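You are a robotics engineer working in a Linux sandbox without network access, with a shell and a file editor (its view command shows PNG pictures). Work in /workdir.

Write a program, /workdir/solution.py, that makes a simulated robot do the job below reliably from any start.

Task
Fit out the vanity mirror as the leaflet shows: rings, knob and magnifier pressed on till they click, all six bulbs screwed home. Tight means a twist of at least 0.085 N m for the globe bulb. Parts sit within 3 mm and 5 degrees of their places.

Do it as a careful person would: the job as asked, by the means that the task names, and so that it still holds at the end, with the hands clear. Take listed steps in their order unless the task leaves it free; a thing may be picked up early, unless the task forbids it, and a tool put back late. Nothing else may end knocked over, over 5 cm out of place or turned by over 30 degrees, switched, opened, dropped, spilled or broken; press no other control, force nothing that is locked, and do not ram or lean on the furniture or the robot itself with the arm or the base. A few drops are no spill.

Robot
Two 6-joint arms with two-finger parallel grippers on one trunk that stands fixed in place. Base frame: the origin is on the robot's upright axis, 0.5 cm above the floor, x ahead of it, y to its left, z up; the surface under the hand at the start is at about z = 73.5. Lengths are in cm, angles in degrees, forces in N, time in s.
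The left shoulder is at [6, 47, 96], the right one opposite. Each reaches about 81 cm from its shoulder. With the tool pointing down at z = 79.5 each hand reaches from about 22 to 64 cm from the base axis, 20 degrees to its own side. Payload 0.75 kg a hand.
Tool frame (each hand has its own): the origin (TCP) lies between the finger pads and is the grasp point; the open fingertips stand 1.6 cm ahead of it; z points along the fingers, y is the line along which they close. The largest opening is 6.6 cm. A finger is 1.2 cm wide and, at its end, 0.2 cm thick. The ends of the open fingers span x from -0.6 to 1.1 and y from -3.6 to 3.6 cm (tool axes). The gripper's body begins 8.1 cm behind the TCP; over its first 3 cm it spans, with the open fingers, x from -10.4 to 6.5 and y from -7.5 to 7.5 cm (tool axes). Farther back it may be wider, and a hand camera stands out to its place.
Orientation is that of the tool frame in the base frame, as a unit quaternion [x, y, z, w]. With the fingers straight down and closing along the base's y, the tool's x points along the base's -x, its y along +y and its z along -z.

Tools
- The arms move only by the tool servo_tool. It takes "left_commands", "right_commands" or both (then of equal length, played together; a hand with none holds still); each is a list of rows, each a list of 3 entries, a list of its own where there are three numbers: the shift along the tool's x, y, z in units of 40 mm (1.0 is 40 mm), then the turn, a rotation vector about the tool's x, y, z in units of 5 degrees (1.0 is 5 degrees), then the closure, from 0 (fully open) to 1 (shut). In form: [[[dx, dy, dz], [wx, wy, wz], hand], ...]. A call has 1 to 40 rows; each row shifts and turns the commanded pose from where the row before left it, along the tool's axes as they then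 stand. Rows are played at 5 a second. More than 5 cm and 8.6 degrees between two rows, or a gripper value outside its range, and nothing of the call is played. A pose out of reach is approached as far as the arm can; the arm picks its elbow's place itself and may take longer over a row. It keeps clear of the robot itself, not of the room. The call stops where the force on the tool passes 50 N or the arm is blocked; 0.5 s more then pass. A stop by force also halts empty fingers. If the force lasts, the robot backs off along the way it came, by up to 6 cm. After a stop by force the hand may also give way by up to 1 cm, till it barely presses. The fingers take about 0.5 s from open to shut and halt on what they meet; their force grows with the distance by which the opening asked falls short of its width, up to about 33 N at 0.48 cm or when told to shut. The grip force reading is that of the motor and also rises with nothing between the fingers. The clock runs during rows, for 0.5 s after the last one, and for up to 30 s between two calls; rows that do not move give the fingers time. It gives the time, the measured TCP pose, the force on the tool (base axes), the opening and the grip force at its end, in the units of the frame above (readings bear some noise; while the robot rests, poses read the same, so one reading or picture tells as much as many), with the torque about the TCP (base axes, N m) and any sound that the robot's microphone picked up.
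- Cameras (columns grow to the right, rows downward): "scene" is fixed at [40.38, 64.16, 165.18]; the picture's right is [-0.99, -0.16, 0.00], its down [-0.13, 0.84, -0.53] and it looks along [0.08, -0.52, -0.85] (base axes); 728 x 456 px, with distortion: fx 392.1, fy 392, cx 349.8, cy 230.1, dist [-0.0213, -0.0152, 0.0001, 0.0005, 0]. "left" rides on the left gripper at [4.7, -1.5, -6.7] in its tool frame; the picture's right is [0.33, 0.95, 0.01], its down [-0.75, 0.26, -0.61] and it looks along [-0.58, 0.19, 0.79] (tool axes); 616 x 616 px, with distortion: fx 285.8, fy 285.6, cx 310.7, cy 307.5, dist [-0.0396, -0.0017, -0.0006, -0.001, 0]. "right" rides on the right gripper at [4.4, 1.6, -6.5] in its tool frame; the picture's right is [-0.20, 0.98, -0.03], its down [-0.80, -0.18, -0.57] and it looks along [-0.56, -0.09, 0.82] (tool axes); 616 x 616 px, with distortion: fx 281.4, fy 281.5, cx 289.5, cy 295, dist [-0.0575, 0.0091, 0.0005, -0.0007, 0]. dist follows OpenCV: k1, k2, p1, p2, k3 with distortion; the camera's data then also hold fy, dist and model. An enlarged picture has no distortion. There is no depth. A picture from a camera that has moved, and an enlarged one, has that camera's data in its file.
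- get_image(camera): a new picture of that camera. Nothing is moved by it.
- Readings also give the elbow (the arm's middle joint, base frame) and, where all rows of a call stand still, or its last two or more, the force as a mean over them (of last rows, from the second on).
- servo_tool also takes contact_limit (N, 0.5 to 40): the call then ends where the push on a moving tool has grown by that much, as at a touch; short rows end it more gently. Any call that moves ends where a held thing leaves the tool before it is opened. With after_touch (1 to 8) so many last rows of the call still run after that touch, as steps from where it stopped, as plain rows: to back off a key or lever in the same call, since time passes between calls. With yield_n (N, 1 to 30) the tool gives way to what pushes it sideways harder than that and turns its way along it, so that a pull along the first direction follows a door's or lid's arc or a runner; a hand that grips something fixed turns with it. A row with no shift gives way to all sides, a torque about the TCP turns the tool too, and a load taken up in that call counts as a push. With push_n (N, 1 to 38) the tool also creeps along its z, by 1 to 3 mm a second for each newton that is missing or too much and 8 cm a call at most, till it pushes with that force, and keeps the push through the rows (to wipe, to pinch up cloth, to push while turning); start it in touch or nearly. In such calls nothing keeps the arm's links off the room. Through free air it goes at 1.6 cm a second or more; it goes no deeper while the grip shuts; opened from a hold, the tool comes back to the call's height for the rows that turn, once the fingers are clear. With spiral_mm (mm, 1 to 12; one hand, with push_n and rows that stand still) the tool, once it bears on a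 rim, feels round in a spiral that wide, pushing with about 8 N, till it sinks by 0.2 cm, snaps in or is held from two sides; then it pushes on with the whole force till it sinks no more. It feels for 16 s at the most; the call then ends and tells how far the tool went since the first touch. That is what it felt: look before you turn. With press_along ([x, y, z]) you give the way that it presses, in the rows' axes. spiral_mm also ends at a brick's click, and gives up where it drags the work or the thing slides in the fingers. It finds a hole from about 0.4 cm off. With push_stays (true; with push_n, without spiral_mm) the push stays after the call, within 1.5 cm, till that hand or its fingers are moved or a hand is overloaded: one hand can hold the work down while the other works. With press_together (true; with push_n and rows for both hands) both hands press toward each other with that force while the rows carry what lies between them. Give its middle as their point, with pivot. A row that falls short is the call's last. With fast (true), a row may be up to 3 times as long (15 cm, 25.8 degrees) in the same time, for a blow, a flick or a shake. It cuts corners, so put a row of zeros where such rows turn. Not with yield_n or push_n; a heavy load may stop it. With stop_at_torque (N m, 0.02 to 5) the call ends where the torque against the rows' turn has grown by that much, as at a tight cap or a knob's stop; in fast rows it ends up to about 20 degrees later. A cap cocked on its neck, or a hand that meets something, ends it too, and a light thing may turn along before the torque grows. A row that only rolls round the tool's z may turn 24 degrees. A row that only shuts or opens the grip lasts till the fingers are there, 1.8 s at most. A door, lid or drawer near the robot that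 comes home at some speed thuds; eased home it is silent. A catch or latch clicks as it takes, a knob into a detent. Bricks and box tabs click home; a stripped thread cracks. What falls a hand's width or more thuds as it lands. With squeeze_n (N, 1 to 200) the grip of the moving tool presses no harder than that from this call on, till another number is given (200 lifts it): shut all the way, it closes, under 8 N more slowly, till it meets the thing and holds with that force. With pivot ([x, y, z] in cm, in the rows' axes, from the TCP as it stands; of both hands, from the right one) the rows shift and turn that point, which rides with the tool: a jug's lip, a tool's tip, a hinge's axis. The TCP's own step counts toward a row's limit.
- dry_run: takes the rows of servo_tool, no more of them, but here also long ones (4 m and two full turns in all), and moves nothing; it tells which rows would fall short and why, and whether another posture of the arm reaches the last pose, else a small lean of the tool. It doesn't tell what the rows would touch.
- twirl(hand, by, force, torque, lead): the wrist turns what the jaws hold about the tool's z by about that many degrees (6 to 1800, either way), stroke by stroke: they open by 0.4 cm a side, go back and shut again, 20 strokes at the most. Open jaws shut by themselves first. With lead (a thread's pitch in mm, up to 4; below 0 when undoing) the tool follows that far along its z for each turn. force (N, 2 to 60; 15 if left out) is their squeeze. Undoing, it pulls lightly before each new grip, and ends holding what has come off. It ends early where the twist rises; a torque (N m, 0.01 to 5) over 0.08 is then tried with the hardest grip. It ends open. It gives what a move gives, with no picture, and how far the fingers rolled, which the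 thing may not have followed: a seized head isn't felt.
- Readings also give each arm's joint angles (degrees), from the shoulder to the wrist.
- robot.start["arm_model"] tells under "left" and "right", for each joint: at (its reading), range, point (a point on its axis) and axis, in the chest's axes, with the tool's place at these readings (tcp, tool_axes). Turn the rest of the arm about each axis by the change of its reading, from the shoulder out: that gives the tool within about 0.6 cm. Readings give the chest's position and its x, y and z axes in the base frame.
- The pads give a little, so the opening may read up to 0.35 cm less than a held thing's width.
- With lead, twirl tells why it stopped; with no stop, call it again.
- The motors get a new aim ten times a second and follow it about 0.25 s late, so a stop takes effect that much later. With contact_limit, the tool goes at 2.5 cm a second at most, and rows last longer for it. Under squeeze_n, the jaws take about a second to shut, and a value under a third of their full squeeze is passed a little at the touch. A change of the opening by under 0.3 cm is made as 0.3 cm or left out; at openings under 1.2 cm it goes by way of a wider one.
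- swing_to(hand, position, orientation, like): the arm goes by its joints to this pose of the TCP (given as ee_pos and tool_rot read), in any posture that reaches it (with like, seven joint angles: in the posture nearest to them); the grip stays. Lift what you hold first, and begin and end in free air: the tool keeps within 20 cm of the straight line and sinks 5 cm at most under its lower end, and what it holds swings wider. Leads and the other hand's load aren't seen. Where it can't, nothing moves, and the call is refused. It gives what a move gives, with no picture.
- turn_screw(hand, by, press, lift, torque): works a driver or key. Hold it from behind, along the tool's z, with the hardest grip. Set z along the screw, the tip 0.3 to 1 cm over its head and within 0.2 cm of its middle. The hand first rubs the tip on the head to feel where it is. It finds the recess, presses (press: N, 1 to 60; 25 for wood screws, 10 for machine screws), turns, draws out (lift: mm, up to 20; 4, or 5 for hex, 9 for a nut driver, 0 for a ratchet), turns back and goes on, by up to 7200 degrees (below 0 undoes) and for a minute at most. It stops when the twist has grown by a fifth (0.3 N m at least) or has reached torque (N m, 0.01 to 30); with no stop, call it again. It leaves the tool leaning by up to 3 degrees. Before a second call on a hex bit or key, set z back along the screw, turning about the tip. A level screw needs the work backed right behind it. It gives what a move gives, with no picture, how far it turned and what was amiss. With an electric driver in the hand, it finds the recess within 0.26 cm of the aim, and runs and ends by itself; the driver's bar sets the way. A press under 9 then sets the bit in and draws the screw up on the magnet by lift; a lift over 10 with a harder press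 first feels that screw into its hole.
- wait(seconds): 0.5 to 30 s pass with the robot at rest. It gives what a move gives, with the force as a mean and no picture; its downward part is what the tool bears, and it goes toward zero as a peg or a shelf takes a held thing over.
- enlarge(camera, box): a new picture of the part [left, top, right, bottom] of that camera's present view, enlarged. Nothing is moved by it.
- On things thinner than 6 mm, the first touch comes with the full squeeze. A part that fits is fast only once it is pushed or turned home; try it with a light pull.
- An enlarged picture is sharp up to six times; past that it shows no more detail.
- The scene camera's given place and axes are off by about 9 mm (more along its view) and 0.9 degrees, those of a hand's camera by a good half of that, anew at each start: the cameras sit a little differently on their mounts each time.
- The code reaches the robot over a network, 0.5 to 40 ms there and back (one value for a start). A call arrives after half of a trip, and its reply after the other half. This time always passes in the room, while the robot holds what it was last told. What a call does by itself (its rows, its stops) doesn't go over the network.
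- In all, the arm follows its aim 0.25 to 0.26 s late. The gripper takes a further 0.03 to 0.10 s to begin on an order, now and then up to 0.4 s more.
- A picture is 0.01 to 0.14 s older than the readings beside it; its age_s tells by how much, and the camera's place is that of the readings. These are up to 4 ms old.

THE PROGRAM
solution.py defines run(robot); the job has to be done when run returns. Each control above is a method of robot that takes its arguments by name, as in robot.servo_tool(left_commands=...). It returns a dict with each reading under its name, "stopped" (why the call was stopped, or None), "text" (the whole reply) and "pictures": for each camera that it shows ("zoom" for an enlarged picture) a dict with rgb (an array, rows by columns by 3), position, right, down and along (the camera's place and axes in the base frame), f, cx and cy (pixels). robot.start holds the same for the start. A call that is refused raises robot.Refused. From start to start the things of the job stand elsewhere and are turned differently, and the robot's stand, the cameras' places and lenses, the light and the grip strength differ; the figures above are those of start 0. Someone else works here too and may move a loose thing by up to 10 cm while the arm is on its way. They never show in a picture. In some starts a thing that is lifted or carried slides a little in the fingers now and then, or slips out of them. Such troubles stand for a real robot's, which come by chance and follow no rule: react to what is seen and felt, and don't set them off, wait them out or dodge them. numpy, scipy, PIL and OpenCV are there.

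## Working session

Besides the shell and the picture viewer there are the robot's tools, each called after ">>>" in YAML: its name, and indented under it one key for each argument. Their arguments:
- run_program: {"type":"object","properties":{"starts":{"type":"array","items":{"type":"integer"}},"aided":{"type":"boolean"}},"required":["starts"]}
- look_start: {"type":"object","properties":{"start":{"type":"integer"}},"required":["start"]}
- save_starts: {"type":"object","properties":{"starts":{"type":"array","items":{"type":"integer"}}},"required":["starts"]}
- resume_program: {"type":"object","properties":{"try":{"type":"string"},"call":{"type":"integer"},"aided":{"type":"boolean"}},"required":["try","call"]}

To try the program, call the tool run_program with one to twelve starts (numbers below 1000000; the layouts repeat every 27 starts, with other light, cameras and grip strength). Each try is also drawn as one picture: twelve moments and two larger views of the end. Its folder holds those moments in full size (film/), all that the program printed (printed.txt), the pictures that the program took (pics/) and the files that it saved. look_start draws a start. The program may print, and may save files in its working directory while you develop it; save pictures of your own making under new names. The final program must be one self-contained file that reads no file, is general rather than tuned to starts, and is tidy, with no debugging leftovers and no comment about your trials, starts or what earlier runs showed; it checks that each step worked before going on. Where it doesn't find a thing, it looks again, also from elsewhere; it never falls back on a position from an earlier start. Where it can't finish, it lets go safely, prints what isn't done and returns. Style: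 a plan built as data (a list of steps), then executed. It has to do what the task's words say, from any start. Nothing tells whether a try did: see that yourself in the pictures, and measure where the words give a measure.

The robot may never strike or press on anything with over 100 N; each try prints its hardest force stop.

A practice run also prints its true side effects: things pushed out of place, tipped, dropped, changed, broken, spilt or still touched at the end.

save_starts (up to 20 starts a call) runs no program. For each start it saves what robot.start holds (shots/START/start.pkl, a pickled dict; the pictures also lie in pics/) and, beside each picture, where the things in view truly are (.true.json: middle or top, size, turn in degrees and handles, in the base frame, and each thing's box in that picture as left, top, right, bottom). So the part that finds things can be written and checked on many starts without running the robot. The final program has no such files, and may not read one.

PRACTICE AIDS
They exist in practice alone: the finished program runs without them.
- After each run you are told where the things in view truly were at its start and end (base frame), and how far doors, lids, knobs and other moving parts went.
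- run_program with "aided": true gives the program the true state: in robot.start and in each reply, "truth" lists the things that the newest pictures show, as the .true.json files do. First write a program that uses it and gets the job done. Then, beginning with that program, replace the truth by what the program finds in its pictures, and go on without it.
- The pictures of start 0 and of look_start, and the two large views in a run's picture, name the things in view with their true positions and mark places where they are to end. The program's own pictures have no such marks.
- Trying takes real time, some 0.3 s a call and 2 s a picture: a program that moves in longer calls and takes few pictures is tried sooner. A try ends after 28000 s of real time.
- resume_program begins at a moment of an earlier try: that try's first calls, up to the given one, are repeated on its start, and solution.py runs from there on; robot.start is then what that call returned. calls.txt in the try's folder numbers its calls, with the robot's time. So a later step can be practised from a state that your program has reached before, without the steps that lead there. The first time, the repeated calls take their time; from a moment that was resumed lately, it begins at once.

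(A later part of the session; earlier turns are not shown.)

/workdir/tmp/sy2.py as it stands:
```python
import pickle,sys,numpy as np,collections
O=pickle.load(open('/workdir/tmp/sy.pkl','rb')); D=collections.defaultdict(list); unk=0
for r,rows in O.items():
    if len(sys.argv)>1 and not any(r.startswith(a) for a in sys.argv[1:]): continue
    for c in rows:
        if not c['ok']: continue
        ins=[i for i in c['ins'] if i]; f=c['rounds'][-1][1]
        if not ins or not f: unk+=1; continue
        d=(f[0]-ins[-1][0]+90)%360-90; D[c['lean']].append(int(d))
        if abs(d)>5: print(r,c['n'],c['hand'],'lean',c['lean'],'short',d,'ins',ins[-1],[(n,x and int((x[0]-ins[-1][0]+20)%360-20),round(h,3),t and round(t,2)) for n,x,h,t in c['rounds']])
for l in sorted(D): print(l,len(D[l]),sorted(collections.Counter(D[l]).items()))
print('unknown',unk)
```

>>> run_program:
  starts: [679,669,624,680,681,682,683,684,685,686,687,688]
  aided: true

```text
start 679: the program ran to its end; ended at 1701 s after 972 calls; force stops 0; side effects: none; picture: runs/072_start679/film.png
truly, at the start (base frame, cm): vanity mirror middle [47.1, 2.8, 76.2], turned -87.0 degrees; trim ring middle [46.9, -30.6, 74.7], turned 22.0 degrees; trim ring middle [57.2, -27.4, 74.7], turned 124.0 degrees; trim ring middle [52.7, -38.5, 74.7], turned 117.0 degrees; trim ring middle [65.6, -32.4, 74.7], turned 66.0 degrees; trim ring middle [36.5, -38.4, 74.7], turned 114.0 degrees; trim ring middle [30.8, -14.3, 74.7], turned -14.0 degrees; globe bulb middle [60.7, 22.2, 75.6], turned 89.0 degrees; globe bulb middle [50.9, 22.7, 75.7], turned 85.0 degrees; globe bulb middle [64.9, 32.0, 75.7], turned -30.0 degrees; globe bulb middle [44.5, 40.2, 75.7], turned -161.0 degrees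; globe bulb middle [66.4, 10.3, 75.7], turned -8.0 degrees; globe bulb middle [30.4, 29.4, 75.6], turned -170.0 degrees; dimmer knob middle [33.4, -21.8, 75.0], turned 163.0 degrees; magnifying mirror middle [46.9, -20.4, 74.8], turned -26.0 degrees; bulb rack middle [45.7, 30.8, 75.1], turned 93.0 degrees
truly, at the end (base frame, cm): vanity mirror middle [46.6, 2.6, 76.2], turned -93.0 degrees; trim ring middle [55.0, -9.4, 77.4], turned -128.0 degrees; trim ring middle [46.6, -9.0, 77.4], turned 96.0 degrees; trim ring middle [38.1, -8.6, 77.4], turned 120.0 degrees; trim ring middle [39.2, 14.6, 77.4], turned 134.0 degrees; trim ring middle [47.7, 14.2, 77.4], turned -80.0 degrees; trim ring middle [56.2, 13.7, 77.4], turned -26.0 degrees; globe bulb middle [39.2, 14.6, 80.0], turned 0.0 degrees; globe bulb middle [55.0, -9.4, 80.0], turned 173.0 degrees; globe bulb middle [56.2, 13.7, 80.0], turned -4.0 degrees; globe bulb middle [38.1, -8.6, 80.0], turned 84.0 degrees; globe bulb middle [46.6, -9.0, 80.0], turned 74.0 degrees; globe bulb middle [47.7, 14.2, 80.0], turned -4.0 degrees; dimmer knob middle [36.4, -0.9, 77.6], turned 83.0 degrees; magnifying mirror middle [36.8, 6.6, 77.5], turned 139.0 degrees; bulb rack middle [45.7, 30.8, 75.1], turned 93.0 degrees
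The mirror is fitted out.
calls 972 pics 159 t 1701 cpu 61

start 669: the program ran to its end; ended at 2125 s after 1165 calls; force stops 0; side effects: none; picture: runs/072_start669/film.png
truly, at the start (base frame, cm): vanity mirror middle [50.9, -2.1, 75.8], turned -8.0 degrees; trim ring middle [30.8, -22.7, 74.4], turned 22.0 degrees; trim ring middle [45.2, -36.7, 74.4], turned 76.0 degrees; trim ring middle [61.4, -27.3, 74.4], turned 29.0 degrees; trim ring middle [51.5, -42.6, 74.4], turned 95.0 degrees; trim ring middle [67.7, -35.6, 74.4], turned -56.0 degrees; trim ring middle [34.8, -39.8, 74.4], turned 6.0 degrees; globe bulb middle [63.2, 31.6, 75.4], turned 69.0 degrees; globe bulb middle [35.5, 32.6, 75.4], turned -23.0 degrees; globe bulb middle [64.7, 20.2, 75.4], turned 53.0 degrees; globe bulb middle [58.8, 16.8, 75.4], turned -86.0 degrees; globe bulb middle [56.4, 40.2, 75.3], turned -87.0 degrees; globe bulb middle [32.4, 20.4, 75.4], turned 92.0 degrees; dimmer knob middle [40.1, -27.8, 74.6], turned -58.0 degrees; magnifying mirror middle [55.3, -26.7, 74.5], turned 105.0 degrees; bulb rack middle [49.0, 25.8, 74.8], turned -96.0 degrees
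truly, at the end (base frame, cm): vanity mirror middle [49.1, -2.4, 75.8], turned -15.0 degrees; trim ring middle [60.4, -5.0, 77.0], turned -121.0 degrees; trim ring middle [35.8, -7.0, 77.0], turned 159.0 degrees; trim ring middle [58.2, -13.2, 77.0], turned 38.0 degrees; trim ring middle [62.7, 3.2, 77.0], turned 56.0 degrees; trim ring middle [40.3, 9.4, 77.0], turned -18.0 degrees; trim ring middle [38.0, 1.2, 77.0], turned -76.0 degrees; globe bulb middle [35.8, -7.0, 79.6], turned 83.0 degrees; globe bulb middle [62.7, 3.2, 79.6], turned 28.0 degrees; globe bulb middle [38.0, 1.2, 79.6], turned 99.0 degrees; globe bulb middle [40.3, 9.4, 79.6], turned -32.0 degrees; globe bulb middle [58.2, -13.2, 79.6], turned 173.0 degrees; globe bulb middle [60.4, -5.0, 79.6], turned 71.0 degrees; dimmer knob middle [50.3, -13.1, 77.2], turned -155.0 degrees; magnifying mirror middle [43.1, -11.1, 77.1], turned 158.0 degrees; bulb rack middle [48.8, 25.8, 74.8], turned -96.0 degrees
The mirror is fitted out.
calls 1165 pics 154 t 2125 cpu 62

start 624: the program ran to its end; ended at 1986 s after 1099 calls; force stops 0; side effects: none; picture: runs/072_start624/film.png
truly, at the start (base frame, cm): vanity mirror middle [48.3, -8.1, 76.1], turned -97.0 degrees; trim ring middle [40.7, -26.0, 74.6], turned 63.0 degrees; trim ring middle [32.6, -28.9, 74.6], turned -176.0 degrees; trim ring middle [56.5, -27.7, 74.6], turned -94.0 degrees; trim ring middle [39.5, -46.1, 74.6], turned -30.0 degrees; trim ring middle [66.0, -24.1, 74.6], turned -138.0 degrees; trim ring middle [63.3, -34.0, 74.6], turned -143.0 degrees; globe bulb middle [68.7, 9.5, 75.6], turned 170.0 degrees; globe bulb middle [75.6, 21.7, 75.6], turned -152.0 degrees; globe bulb middle [45.7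, 36.4, 75.6], turned -74.0 degrees; globe bulb middle [34.6, 23.0, 75.6], turned 66.0 degrees; globe bulb middle [40.3, 11.9, 75.6], turned -101.0 degrees; globe bulb middle [63.2, 14.9, 75.6], turned 166.0 degrees; dimmer knob middle [58.9, -36.0, 74.8], turned -62.0 degrees; magnifying mirror middle [56.2, -43.2, 74.7], turned -129.0 degrees; bulb rack middle [52.1, 20.9, 75.0], turned -94.0 degrees
truly, at the end (base frame, cm): vanity mirror middle [47.5, -8.4, 76.1], turned -99.0 degrees; trim ring middle [54.7, -21.2, 77.2], turned 62.0 degrees; trim ring middle [49.7, 3.0, 77.2], turned 84.0 degrees; trim ring middle [37.9, -18.7, 77.2], turned 13.0 degrees; trim ring middle [58.2, 1.7, 77.2], turned 164.0 degrees; trim ring middle [41.3, 4.3, 77.2], turned -126.0 degrees; trim ring middle [46.3, -19.9, 77.2], turned -55.0 degrees; globe bulb middle [46.3, -19.9, 79.8], turned -129.0 degrees; globe bulb middle [41.3, 4.3, 79.8], turned -19.0 degrees; globe bulb middle [37.9, -18.7, 79.8], turned 46.0 degrees; globe bulb middle [54.7, -21.2, 79.8], turned -154.0 degrees; globe bulb middle [58.2, 1.7, 79.8], turned -28.0 degrees; globe bulb middle [49.7, 3.0, 79.8], turned 16.0 degrees; dimmer knob middle [37.0, -10.8, 77.4], turned 134.0 degrees; magnifying mirror middle [38.2, -3.4, 77.3], turned -175.0 degrees; bulb rack middle [52.0, 20.9, 75.0], turned -94.0 degrees
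Setback: the left arm cannot reach that far
The mirror is fitted out.
calls 1099 pics 174 t 1986 cpu 77

start 680: the program ran to its end; ended at 1957 s after 1088 calls; force stops 0; side effects: none; picture: runs/072_start680/film.png
truly, at the start (base frame, cm): vanity mirror middle [43.3, 13.4, 77.0], turned 5.0 degrees; trim ring middle [56.1, -9.0, 75.5], turned 125.0 degrees; trim ring middle [49.4, -20.0, 75.5], turned -72.0 degrees; trim ring middle [43.6, -22.4, 75.5], turned 108.0 degrees; trim ring middle [39.5, -15.8, 75.5], turned -101.0 degrees; trim ring middle [56.8, -17.2, 75.5], turned 20.0 degrees; trim ring middle [62.6, -28.1, 75.5], turned 81.0 degrees; globe bulb middle [27.5, 37.0, 76.5], turned -155.0 degrees; globe bulb middle [29.2, 53.6, 76.5], turned 123.0 degrees; globe bulb middle [66.5, 38.7, 76.4], turned -123.0 degrees; globe bulb middle [37.3, 31.0, 76.4], turned -103.0 degrees; globe bulb middle [44.7, 53.5, 76.5], turned -49.0 degrees; globe bulb middle [64.9, 32.9, 76.5], turned 173.0 degrees; dimmer knob middle [46.6, -28.6, 75.7], turned -113.0 degrees; magnifying mirror middle [40.8, -4.6, 75.6], turned -50.0 degrees; bulb rack middle [42.6, 39.6, 75.9], turned -89.0 degrees
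truly, at the end (base frame, cm): vanity mirror middle [42.5, 13.7, 77.0], turned 6.0 degrees; trim ring middle [30.0, 21.5, 78.1], turned 95.0 degrees; trim ring middle [53.1, 23.8, 78.1], turned -94.0 degrees; trim ring middle [54.0, 15.4, 78.1], turned -142.0 degrees; trim ring middle [54.8, 6.9, 78.1], turned 39.0 degrees; trim ring middle [31.7, 4.6, 78.1], turned -138.0 degrees; trim ring middle [30.9, 13.0, 78.1], turned 131.0 degrees; globe bulb middle [30.9, 13.0, 80.8], turned 89.0 degrees; globe bulb middle [54.8, 6.9, 80.8], turned 119.0 degrees; globe bulb middle [54.0, 15.4, 80.8], turned 2.0 degrees; globe bulb middle [30.0, 21.5, 80.8], turned -20.0 degrees; globe bulb middle [31.7, 4.6, 80.8], turned 104.0 degrees; globe bulb middle [53.1, 23.8, 80.8], turned 1.0 degrees; dimmer knob middle [47.4, 4.2, 78.4], turned 127.0 degrees; magnifying mirror middle [40.0, 3.4, 78.2], turned 102.0 degrees; bulb rack middle [42.6, 39.6, 75.9], turned -89.0 degrees
Setback: the knob is no longer where it was
The mirror is fitted out.
calls 1088 pics 194 t 1957 cpu 83

start 681: the program ran to its end; ended at 1618 s after 924 calls; force stops 0; side effects: none; picture: runs/072_start681/film.png
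truly, at the start (base frame, cm): vanity mirror middle [44.7, 4.1, 76.5], turned -84.0 degrees; trim ring middle [65.9, -8.2, 75.1], turned -158.0 degrees; trim ring middle [47.5, -33.4, 75.1], turned 174.0 degrees; trim ring middle [58.5, -17.8, 75.1], turned 6.0 degrees; trim ring middle [49.3, -17.5, 75.1], turned -103.0 degrees; trim ring middle [57.3, -26.7, 75.1], turned 111.0 degrees; trim ring middle [38.9, -19.8, 75.1], turned 80.0 degrees; globe bulb middle [47.7, 44.3, 76.0], turned 31.0 degrees; globe bulb middle [62.5, 28.9, 75.9], turned -161.0 degrees; globe bulb middle [28.2, 39.0, 76.0], turned 155.0 degrees; globe bulb middle [41.0, 42.9, 75.9], turned -90.0 degrees; globe bulb middle [25.5, 15.0, 75.9], turned -53.0 degrees; dimmer knob middle [32.0, -27.7, 75.3], turned -109.0 degrees; magnifying mirror middle [35.1, -33.1, 75.2], turned -46.0 degrees; bulb rack middle [41.3, 31.1, 75.5], turned -83.0 degrees
truly, at the end (base frame, cm): vanity mirror middle [43.8, 3.8, 76.5], turned -85.0 degrees; trim ring middle [53.7, -6.9, 77.7], turned -99.0 degrees; trim ring middle [43.3, 15.4, 77.7], turned -22.0 degrees; trim ring middle [34.8, 14.7, 77.7], turned 63.0 degrees; trim ring middle [36.8, -8.4, 77.7], turned -150.0 degrees; trim ring middle [51.8, 16.2, 77.7], turned 124.0 degrees; trim ring middle [45.3, -7.7, 77.7], turned 4.0 degrees; globe bulb middle [45.3, -7.7, 80.3], turned 44.0 degrees; globe bulb middle [36.8, -8.4, 80.3], turned 89.0 degrees; globe bulb middle [53.7, -6.9, 80.3], turned 59.0 degrees; globe bulb middle [43.3, 15.4, 80.3], turned 2.0 degrees; globe bulb middle [34.8, 14.7, 80.3], turned 0.0 degrees; globe bulb middle [51.8, 16.2, 80.3], turned -14.0 degrees; dimmer knob middle [34.2, -1.0, 77.9], turned -110.0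 degrees; magnifying mirror middle [33.5, 6.5, 77.8], turned 72.0 degrees; bulb rack middle [41.3, 31.1, 75.5], turned -83.0 degrees
The mirror is fitted out.
calls 924 pics 149 t 1618 cpu 57

start 682: the program ran to its end; ended at 1856 s after 1003 calls; force stops 0; side effects: none; picture: runs/072_start682/film.png
truly, at the start (base frame, cm): 
truly, at the end (base frame, cm): 
The mirror is fitted out.
calls 1003 pics 148 t 1856 cpu 60

start 683: the program ran to its end; ended at 1748 s after 1006 calls; force stops 0; side effects: none; picture: runs/072_start683/film.png
truly, at the start (base frame, cm): vanity mirror middle [45.7, 7.4, 76.9], turned -87.0 degrees; trim ring middle [69.3, -22.5, 75.5], turned 160.0 degrees; trim ring middle [50.0, -16.1, 75.5], turned 26.0 degrees; trim ring middle [37.2, -13.8, 75.5], turned 145.0 degrees; trim ring middle [63.8, -19.9, 75.5], turned -163.0 degrees; trim ring middle [46.0, -30.9, 75.5], turned 158.0 degrees; trim ring middle [32.7, -27.9, 75.5], turned -20.0 degrees; globe bulb middle [68.6, 33.0, 76.4], turned 12.0 degrees; globe bulb middle [29.8, 27.4, 76.3], turned 115.0 degrees; globe bulb middle [35.7, 52.3, 76.4], turned 87.0 degrees; globe bulb middle [58.3, 47.3, 76.4], turned -69.0 degrees; globe bulb middle [31.1, 38.0, 76.4], turned -8.0 degrees; globe bulb middle [29.5, 43.9, 76.3], turned 137.0 degrees; dimmer knob middle [28.3, 5.5, 75.7], turned -116.0 degrees; magnifying mirror middle [64.1, 6.6, 75.6], turned -77.0 degrees; bulb rack middle [44.1, 35.9, 75.9], turned -89.0 degrees
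truly, at the end (base frame, cm): vanity mirror middle [44.7, 7.2, 76.9], turned -88.0 degrees; trim ring middle [36.4, 18.5, 78.1], turned -157.0 degrees; trim ring middle [45.6, -4.4, 78.1], turned -80.0 degrees; trim ring middle [54.1, -4.1, 78.1], turned 8.0 degrees; trim ring middle [44.9, 18.8, 78.1], turned -115.0 degrees; trim ring middle [37.1, -4.7, 78.1], turned -117.0 degrees; trim ring middle [53.4, 19.1, 78.1], turned -172.0 degrees; globe bulb middle [44.9, 18.8, 80.7], turned -4.0 degrees; globe bulb middle [37.1, -4.7, 80.7], turned 110.0 degrees; globe bulb middle [54.1, -4.1, 80.7], turned 45.0 degrees; globe bulb middle [53.4, 19.1, 80.7], turned 2.0 degrees; globe bulb middle [36.4, 18.5, 80.7], turned -15.0 degrees; globe bulb middle [45.6, -4.4, 80.7], turned 87.0 degrees; magnifying mirror middle [34.6, 10.4, 78.2], turned -48.0 degrees; bulb rack middle [44.1, 35.9, 75.9], turned -89.0 degrees
The mirror is fitted out.
calls 1006 pics 157 t 1748 cpu 65

start 684: the program ran to its end; ended at 1676 s after 973 calls; force stops 0; side effects: none; picture: runs/072_start684/film.png
truly, at the start (base frame, cm): vanity mirror middle [48.5, 0.6, 76.5], turned -92.0 degrees; trim ring middle [64.6, -32.5, 75.1], turned -48.0 degrees; trim ring middle [55.4, -24.6, 75.1], turned 141.0 degrees; trim ring middle [52.4, -34.2, 75.1], turned -6.0 degrees; trim ring middle [31.0, -26.4, 75.1], turned -128.0 degrees; trim ring middle [34.9, -43.5, 75.1], turned -174.0 degrees; trim ring middle [38.5, -26.8, 75.1], turned -127.0 degrees; globe bulb middle [60.3, 23.7, 75.9], turned -17.0 degrees; globe bulb middle [55.6, 41.3, 76.0], turned 96.0 degrees; globe bulb middle [42.3, 40.1, 76.0], turned -154.0 degrees; globe bulb middle [29.0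, 33.5, 76.0], turned -24.0 degrees; globe bulb middle [29.2, 23.9, 76.0], turned -3.0 degrees; globe bulb middle [60.7, 33.1, 75.9], turned 174.0 degrees; dimmer knob middle [29.1, 6.0, 75.3], turned 154.0 degrees; magnifying mirror middle [43.7, -33.8, 75.2], turned -130.0 degrees; bulb rack middle [43.4, 28.9, 75.5], turned -86.0 degrees
truly, at the end (base frame, cm): vanity mirror middle [48.0, 0.9, 76.5], turned -94.0 degrees; trim ring middle [40.8, 13.0, 77.7], turned 9.0 degrees; trim ring middle [47.7, -10.7, 77.7], turned 170.0 degrees; trim ring middle [39.3, -10.2, 77.7], turned 11.0 degrees; trim ring middle [57.8, 11.9, 77.7], turned 49.0 degrees; trim ring middle [49.3, 12.4, 77.7], turned -10.0 degrees; trim ring middle [56.2, -11.3, 77.7], turned 9.0 degrees; globe bulb middle [56.2, -11.3, 80.3], turned 179.0 degrees; globe bulb middle [40.8, 13.0, 80.3], turned -1.0 degrees; globe bulb middle [57.8, 11.9, 80.3], turned 1.0 degrees; globe bulb middle [49.3, 12.4, 80.3], turned 14.0 degrees; globe bulb middle [47.7, -10.7, 80.3], turned 59.0 degrees; globe bulb middle [39.3, -10.2, 80.3], turned 73.0 degrees; dimmer knob middle [37.8, -2.4, 77.9], turned 153.0 degrees; magnifying mirror middle [38.3, 5.0, 77.8], turned 37.0 degrees; bulb rack middle [43.4, 28.9, 75.5], turned -86.0 degrees
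The mirror is fitted out.
calls 973 pics 144 t 1676 cpu 55

start 685: the program ran to its end; ended at 1839 s after 1071 calls; force stops 0; side effects: none; picture: runs/072_start685/film.png
truly, at the start (base frame, cm): vanity mirror middle [43.6, 0.3, 76.3], turned -95.0 degrees; trim ring middle [60.9, -3.8, 74.9], turned 77.0 degrees; trim ring middle [27.9, -36.2, 74.9], turned -95.0 degrees; trim ring middle [48.4, -19.9, 74.9], turned 91.0 degrees; trim ring middle [41.7, -37.6, 74.9], turned -46.0 degrees; trim ring middle [52.0, -40.7, 74.9], turned -128.0 degrees; trim ring middle [56.2, -22.6, 74.9], turned -112.0 degrees; globe bulb middle [39.4, 41.5, 75.8], turned 27.0 degrees; globe bulb middle [55.6, 43.5, 75.8], turned -29.0 degrees; globe bulb middle [70.9, 30.5, 75.8], turned 164.0 degrees; globe bulb middle [35.1, 22.1, 75.8], turned 158.0 degrees; globe bulb middle [67.7, 14.9, 75.7], turned 0.0 degrees; globe bulb middle [53.4, 18.1, 75.7], turned 90.0 degrees; dimmer knob middle [27.9, -28.8, 75.1], turned -3.0 degrees; magnifying mirror middle [32.0, -19.6, 75.0], turned 165.0 degrees; bulb rack middle [50.9, 28.9, 75.3], turned -90.0 degrees
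truly, at the end (base frame, cm): vanity mirror middle [44.6, 1.1, 76.3], turned -118.0 degrees; trim ring middle [47.0, -13.4, 77.5], turned 159.0 degrees; trim ring middle [50.5, 11.1, 77.5], turned 144.0 degrees; trim ring middle [43.0, 15.1, 77.5], turned -9.0 degrees; trim ring middle [58.0, 7.1, 77.5], turned -115.0 degrees; trim ring middle [39.5, -9.4, 77.5], turned -77.0 degrees; trim ring middle [32.0, -5.3, 77.5], turned -71.0 degrees; globe bulb middle [32.0, -5.3, 80.1], turned 66.0 degrees; globe bulb middle [58.0, 7.1, 80.1], turned 38.0 degrees; globe bulb middle [39.5, -9.4, 80.1], turned 78.0 degrees; globe bulb middle [43.0, 15.1, 80.1], turned -45.0 degrees; globe bulb middle [50.5, 11.1, 80.1], turned -23.0 degrees; dimmer knob middle [33.9, 2.3, 77.7], turned 4.0 degrees; magnifying mirror middle [37.4, 8.9, 77.6], turned 141.0 degrees; bulb rack middle [50.9, 28.9, 75.3], turned -90.0 degrees
Setback: the mirror is not where it was
The mirror is fitted out.
calls 1071 pics 177 t 1839 cpu 71

start 686: the program ran to its end; ended at 2055 s after 1194 calls; force stops 0; side effects: none; picture: runs/072_start686/film.png
truly, at the start (base frame, cm): 
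truly, at the end (base frame, cm): 
Setback: the left arm cannot reach that far
The mirror is fitted out.
calls 1194 pics 178 t 2055 cpu 69

start 687: the program ran to its end; ended at 1717 s after 979 calls; force stops 0; side effects: none; picture: runs/072_start687/film.png
truly, at the start (base frame, cm): vanity mirror middle [43.3, -9.2, 76.7], turned -80.0 degrees; trim ring middle [35.1, -40.6, 75.3], turned 120.0 degrees; trim ring middle [50.5, -35.4, 75.3], turned -115.0 degrees; trim ring middle [40.3, -35.7, 75.3], turned 3.0 degrees; trim ring middle [59.4, -28.1, 75.3], turned 178.0 degrees; trim ring middle [69.0, -41.4, 75.3], turned 169.0 degrees; trim ring middle [56.9, -37.1, 75.3], turned 14.0 degrees; globe bulb middle [28.3, 11.5, 76.2], turned -177.0 degrees; globe bulb middle [45.4, 11.3, 76.2], turned 69.0 degrees; globe bulb middle [30.2, 33.0, 76.2], turned 15.0 degrees; globe bulb middle [60.5, 27.3, 76.2], turned 109.0 degrees; globe bulb middle [25.4, 18.9, 76.2], turned 157.0 degrees; globe bulb middle [59.6, 13.3, 76.1], turned -91.0 degrees; dimmer knob middle [34.0, -31.1, 75.5], turned 101.0 degrees; magnifying mirror middle [58.9, -50.1, 75.4], turned -15.0 degrees; bulb rack middle [39.3, 18.9, 75.7], turned -84.0 degrees
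truly, at the end (base frame, cm): vanity mirror middle [42.7, -9.5, 76.7], turned -82.0 degrees; trim ring middle [50.1, 3.2, 77.9], turned -1.0 degrees; trim ring middle [36.3, -22.0, 77.9], turned -75.0 degrees; trim ring middle [53.2, -19.8, 77.9], turned 63.0 degrees; trim ring middle [41.7, 2.1, 77.9], turned 161.0 degrees; trim ring middle [33.3, 1.0, 77.9], turned -74.0 degrees; trim ring middle [44.7, -20.9, 77.9], turned 176.0 degrees; globe bulb middle [53.2, -19.8, 80.5], turned -137.0 degrees; globe bulb middle [33.3, 1.0, 80.5], turned 90.0 degrees; globe bulb middle [50.1, 3.2, 80.5], turned -1.0 degrees; globe bulb middle [44.7, -20.9, 80.5], turned -152.0 degrees; globe bulb middle [41.7, 2.1, 80.5], turned 1.0 degrees; globe bulb middle [36.3, -22.0, 80.5], turned -151.0 degrees; dimmer knob middle [33.3, -14.8, 78.1], turned -126.0 degrees; magnifying mirror middle [32.4, -7.3, 78.0], turned -108.0 degrees; bulb rack middle [39.4, 19.1, 75.7], turned -83.0 degrees
The mirror is fitted out.
calls 979 pics 155 t 1716 cpu 79

start 688: the program ran to its end; ended at 1777 s after 991 calls; force stops 0; side effects: none; picture: runs/072_start688/film.png
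truly, at the start (base frame, cm): vanity mirror middle [46.0, -2.2, 76.8], turned -95.0 degrees; trim ring middle [34.4, -21.0, 75.4], turned -147.0 degrees; trim ring middle [33.7, -28.8, 75.4], turned 178.0 degrees; trim ring middle [58.8, -24.1, 75.4], turned 128.0 degrees; trim ring middle [62.5, -32.5, 75.4], turned 144.0 degrees; trim ring middle [26.9, -34.3, 75.4], turned -32.0 degrees; trim ring middle [47.5, -41.0, 75.4], turned -110.0 degrees; globe bulb middle [33.6, 26.6, 76.4], turned 22.0 degrees; globe bulb middle [44.6, 46.9, 76.4], turned 80.0 degrees; globe bulb middle [70.6, 26.6, 76.4], turned -169.0 degrees; globe bulb middle [40.7, 40.1, 76.4], turned -123.0 degrees; globe bulb middle [52.5, 18.6, 76.3], turned -121.0 degrees; globe bulb middle [65.8, 16.8, 76.4], turned -9.0 degrees; dimmer knob middle [47.7, -24.6, 75.6], turned 167.0 degrees; magnifying mirror middle [26.9, -24.7, 75.5], turned -14.0 degrees; bulb rack middle [48.7, 28.0, 75.8], turned -97.0 degrees
truly, at the end (base frame, cm): vanity mirror middle [45.1, -2.5, 76.8], turned -98.0 degrees; trim ring middle [38.7, 10.1, 78.0], turned 151.0 degrees; trim ring middle [55.6, 7.8, 78.0], turned 133.0 degrees; trim ring middle [35.6, -12.9, 78.0], turned -20.0 degrees; trim ring middle [44.0, -14.0, 78.0], turned 5.0 degrees; trim ring middle [47.1, 9.0, 78.0], turned -130.0 degrees; trim ring middle [52.4, -15.2, 78.0], turned 127.0 degrees; globe bulb middle [55.6, 7.8, 80.6], turned 0.0 degrees; globe bulb middle [44.0, -14.0, 80.6], turned 132.0 degrees; globe bulb middle [35.6, -12.9, 80.6], turned 74.0 degrees; globe bulb middle [52.4, -15.2, 80.6], turned -152.0 degrees; globe bulb middle [38.7, 10.1, 80.6], turned -38.0 degrees; globe bulb middle [47.1, 9.0, 80.6],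 turned -15.0 degrees; dimmer knob middle [34.6, -5.1, 78.2], turned -32.0 degrees; magnifying mirror middle [35.7, 2.4, 78.1], turned 164.0 degrees; bulb rack middle [48.7, 28.0, 75.8], turned -97.0 degrees
The mirror is fitted out.
calls 991 pics 150 t 1777 cpu 64
```

```bash
cd /workdir && ls && ls runs | tail -20 && cat build.sh && wc -l src/*.py
```

```text
__pycache__
bak
build.sh
exp
pics
runs
shots
solution.py
src
start0
tmp
071_start670
071_start671
071_start672
071_start673
071_start674
071_start675
071_start677
071_start679
072_start624
072_start669
072_start679
072_start680
072_start681
072_start682
072_start683
072_start684
072_start685
072_start686
072_start687
072_start688
#!/bin/bash
# build.sh        -> final solution.py ; build.sh e5 -> dev experiment
cd /workdir
if [ -z "$1" ]; then cat src/*.py > solution.py; else cat src/*.py exp/dev.py exp/help.py exp/$1.py > solution.py; fi
python -m py_compile solution.py && wc -l solution.py
   176 src/a_base.py
   221 src/b_vision.py
   148 src/c_shapes.py
    87 src/d_calibration.py
   266 src/e_arm.py
   254 src/f_search.py
   361 src/g_bench.py
   214 src/h_routes.py
   476 src/i_fitter.py
    36 src/j_run.py
  2239 total
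```

```bash
cd /workdir && cp -r src bak/src_ctx14a; ls runs/072_start685; python tmp/sy.py 072 2>&1 | tail -15; python tmp/sy2.py 072 2>&1 | tail -15
```

```text
calls.txt
film
film.png
log.pkl
pics
printed.txt
solution.py
072_start624 715 left lean 30 short -44.0 ins (114.0, np.float64(4.6), 0) [(724, 1, np.float64(5.417), None), (738, 279, np.float64(5.392), None), (792, -19, np.float64(4.895), None), (822, -3, np.float64(4.625), None), (845, 317, np.float64(4.587), None), (869, 316, np.float64(4.589), np.float64(0.33))]
072_start688 927 left lean 0 short -22.0 ins (82.0, np.float64(4.9), 0) [(935, 332, np.float64(5.431), None), (951, 32, np.float64(4.853), None), (962, 96, np.float64(4.635), None), (984, 338, np.float64(4.579), np.float64(0.44))]
0 40 [(-22, 1), (-5, 1), (-1, 8), (0, 21), (1, 8), (2, 1)]
8 5 [(-1, 2), (0, 2), (1, 1)]
15 12 [(-1, 2), (0, 7), (1, 3)]
20 3 [(0, 1), (1, 2)]
30 1 [(-44, 1)]
35 2 [(0, 2)]
40 1 [(-1, 1)]
unknown 8
```

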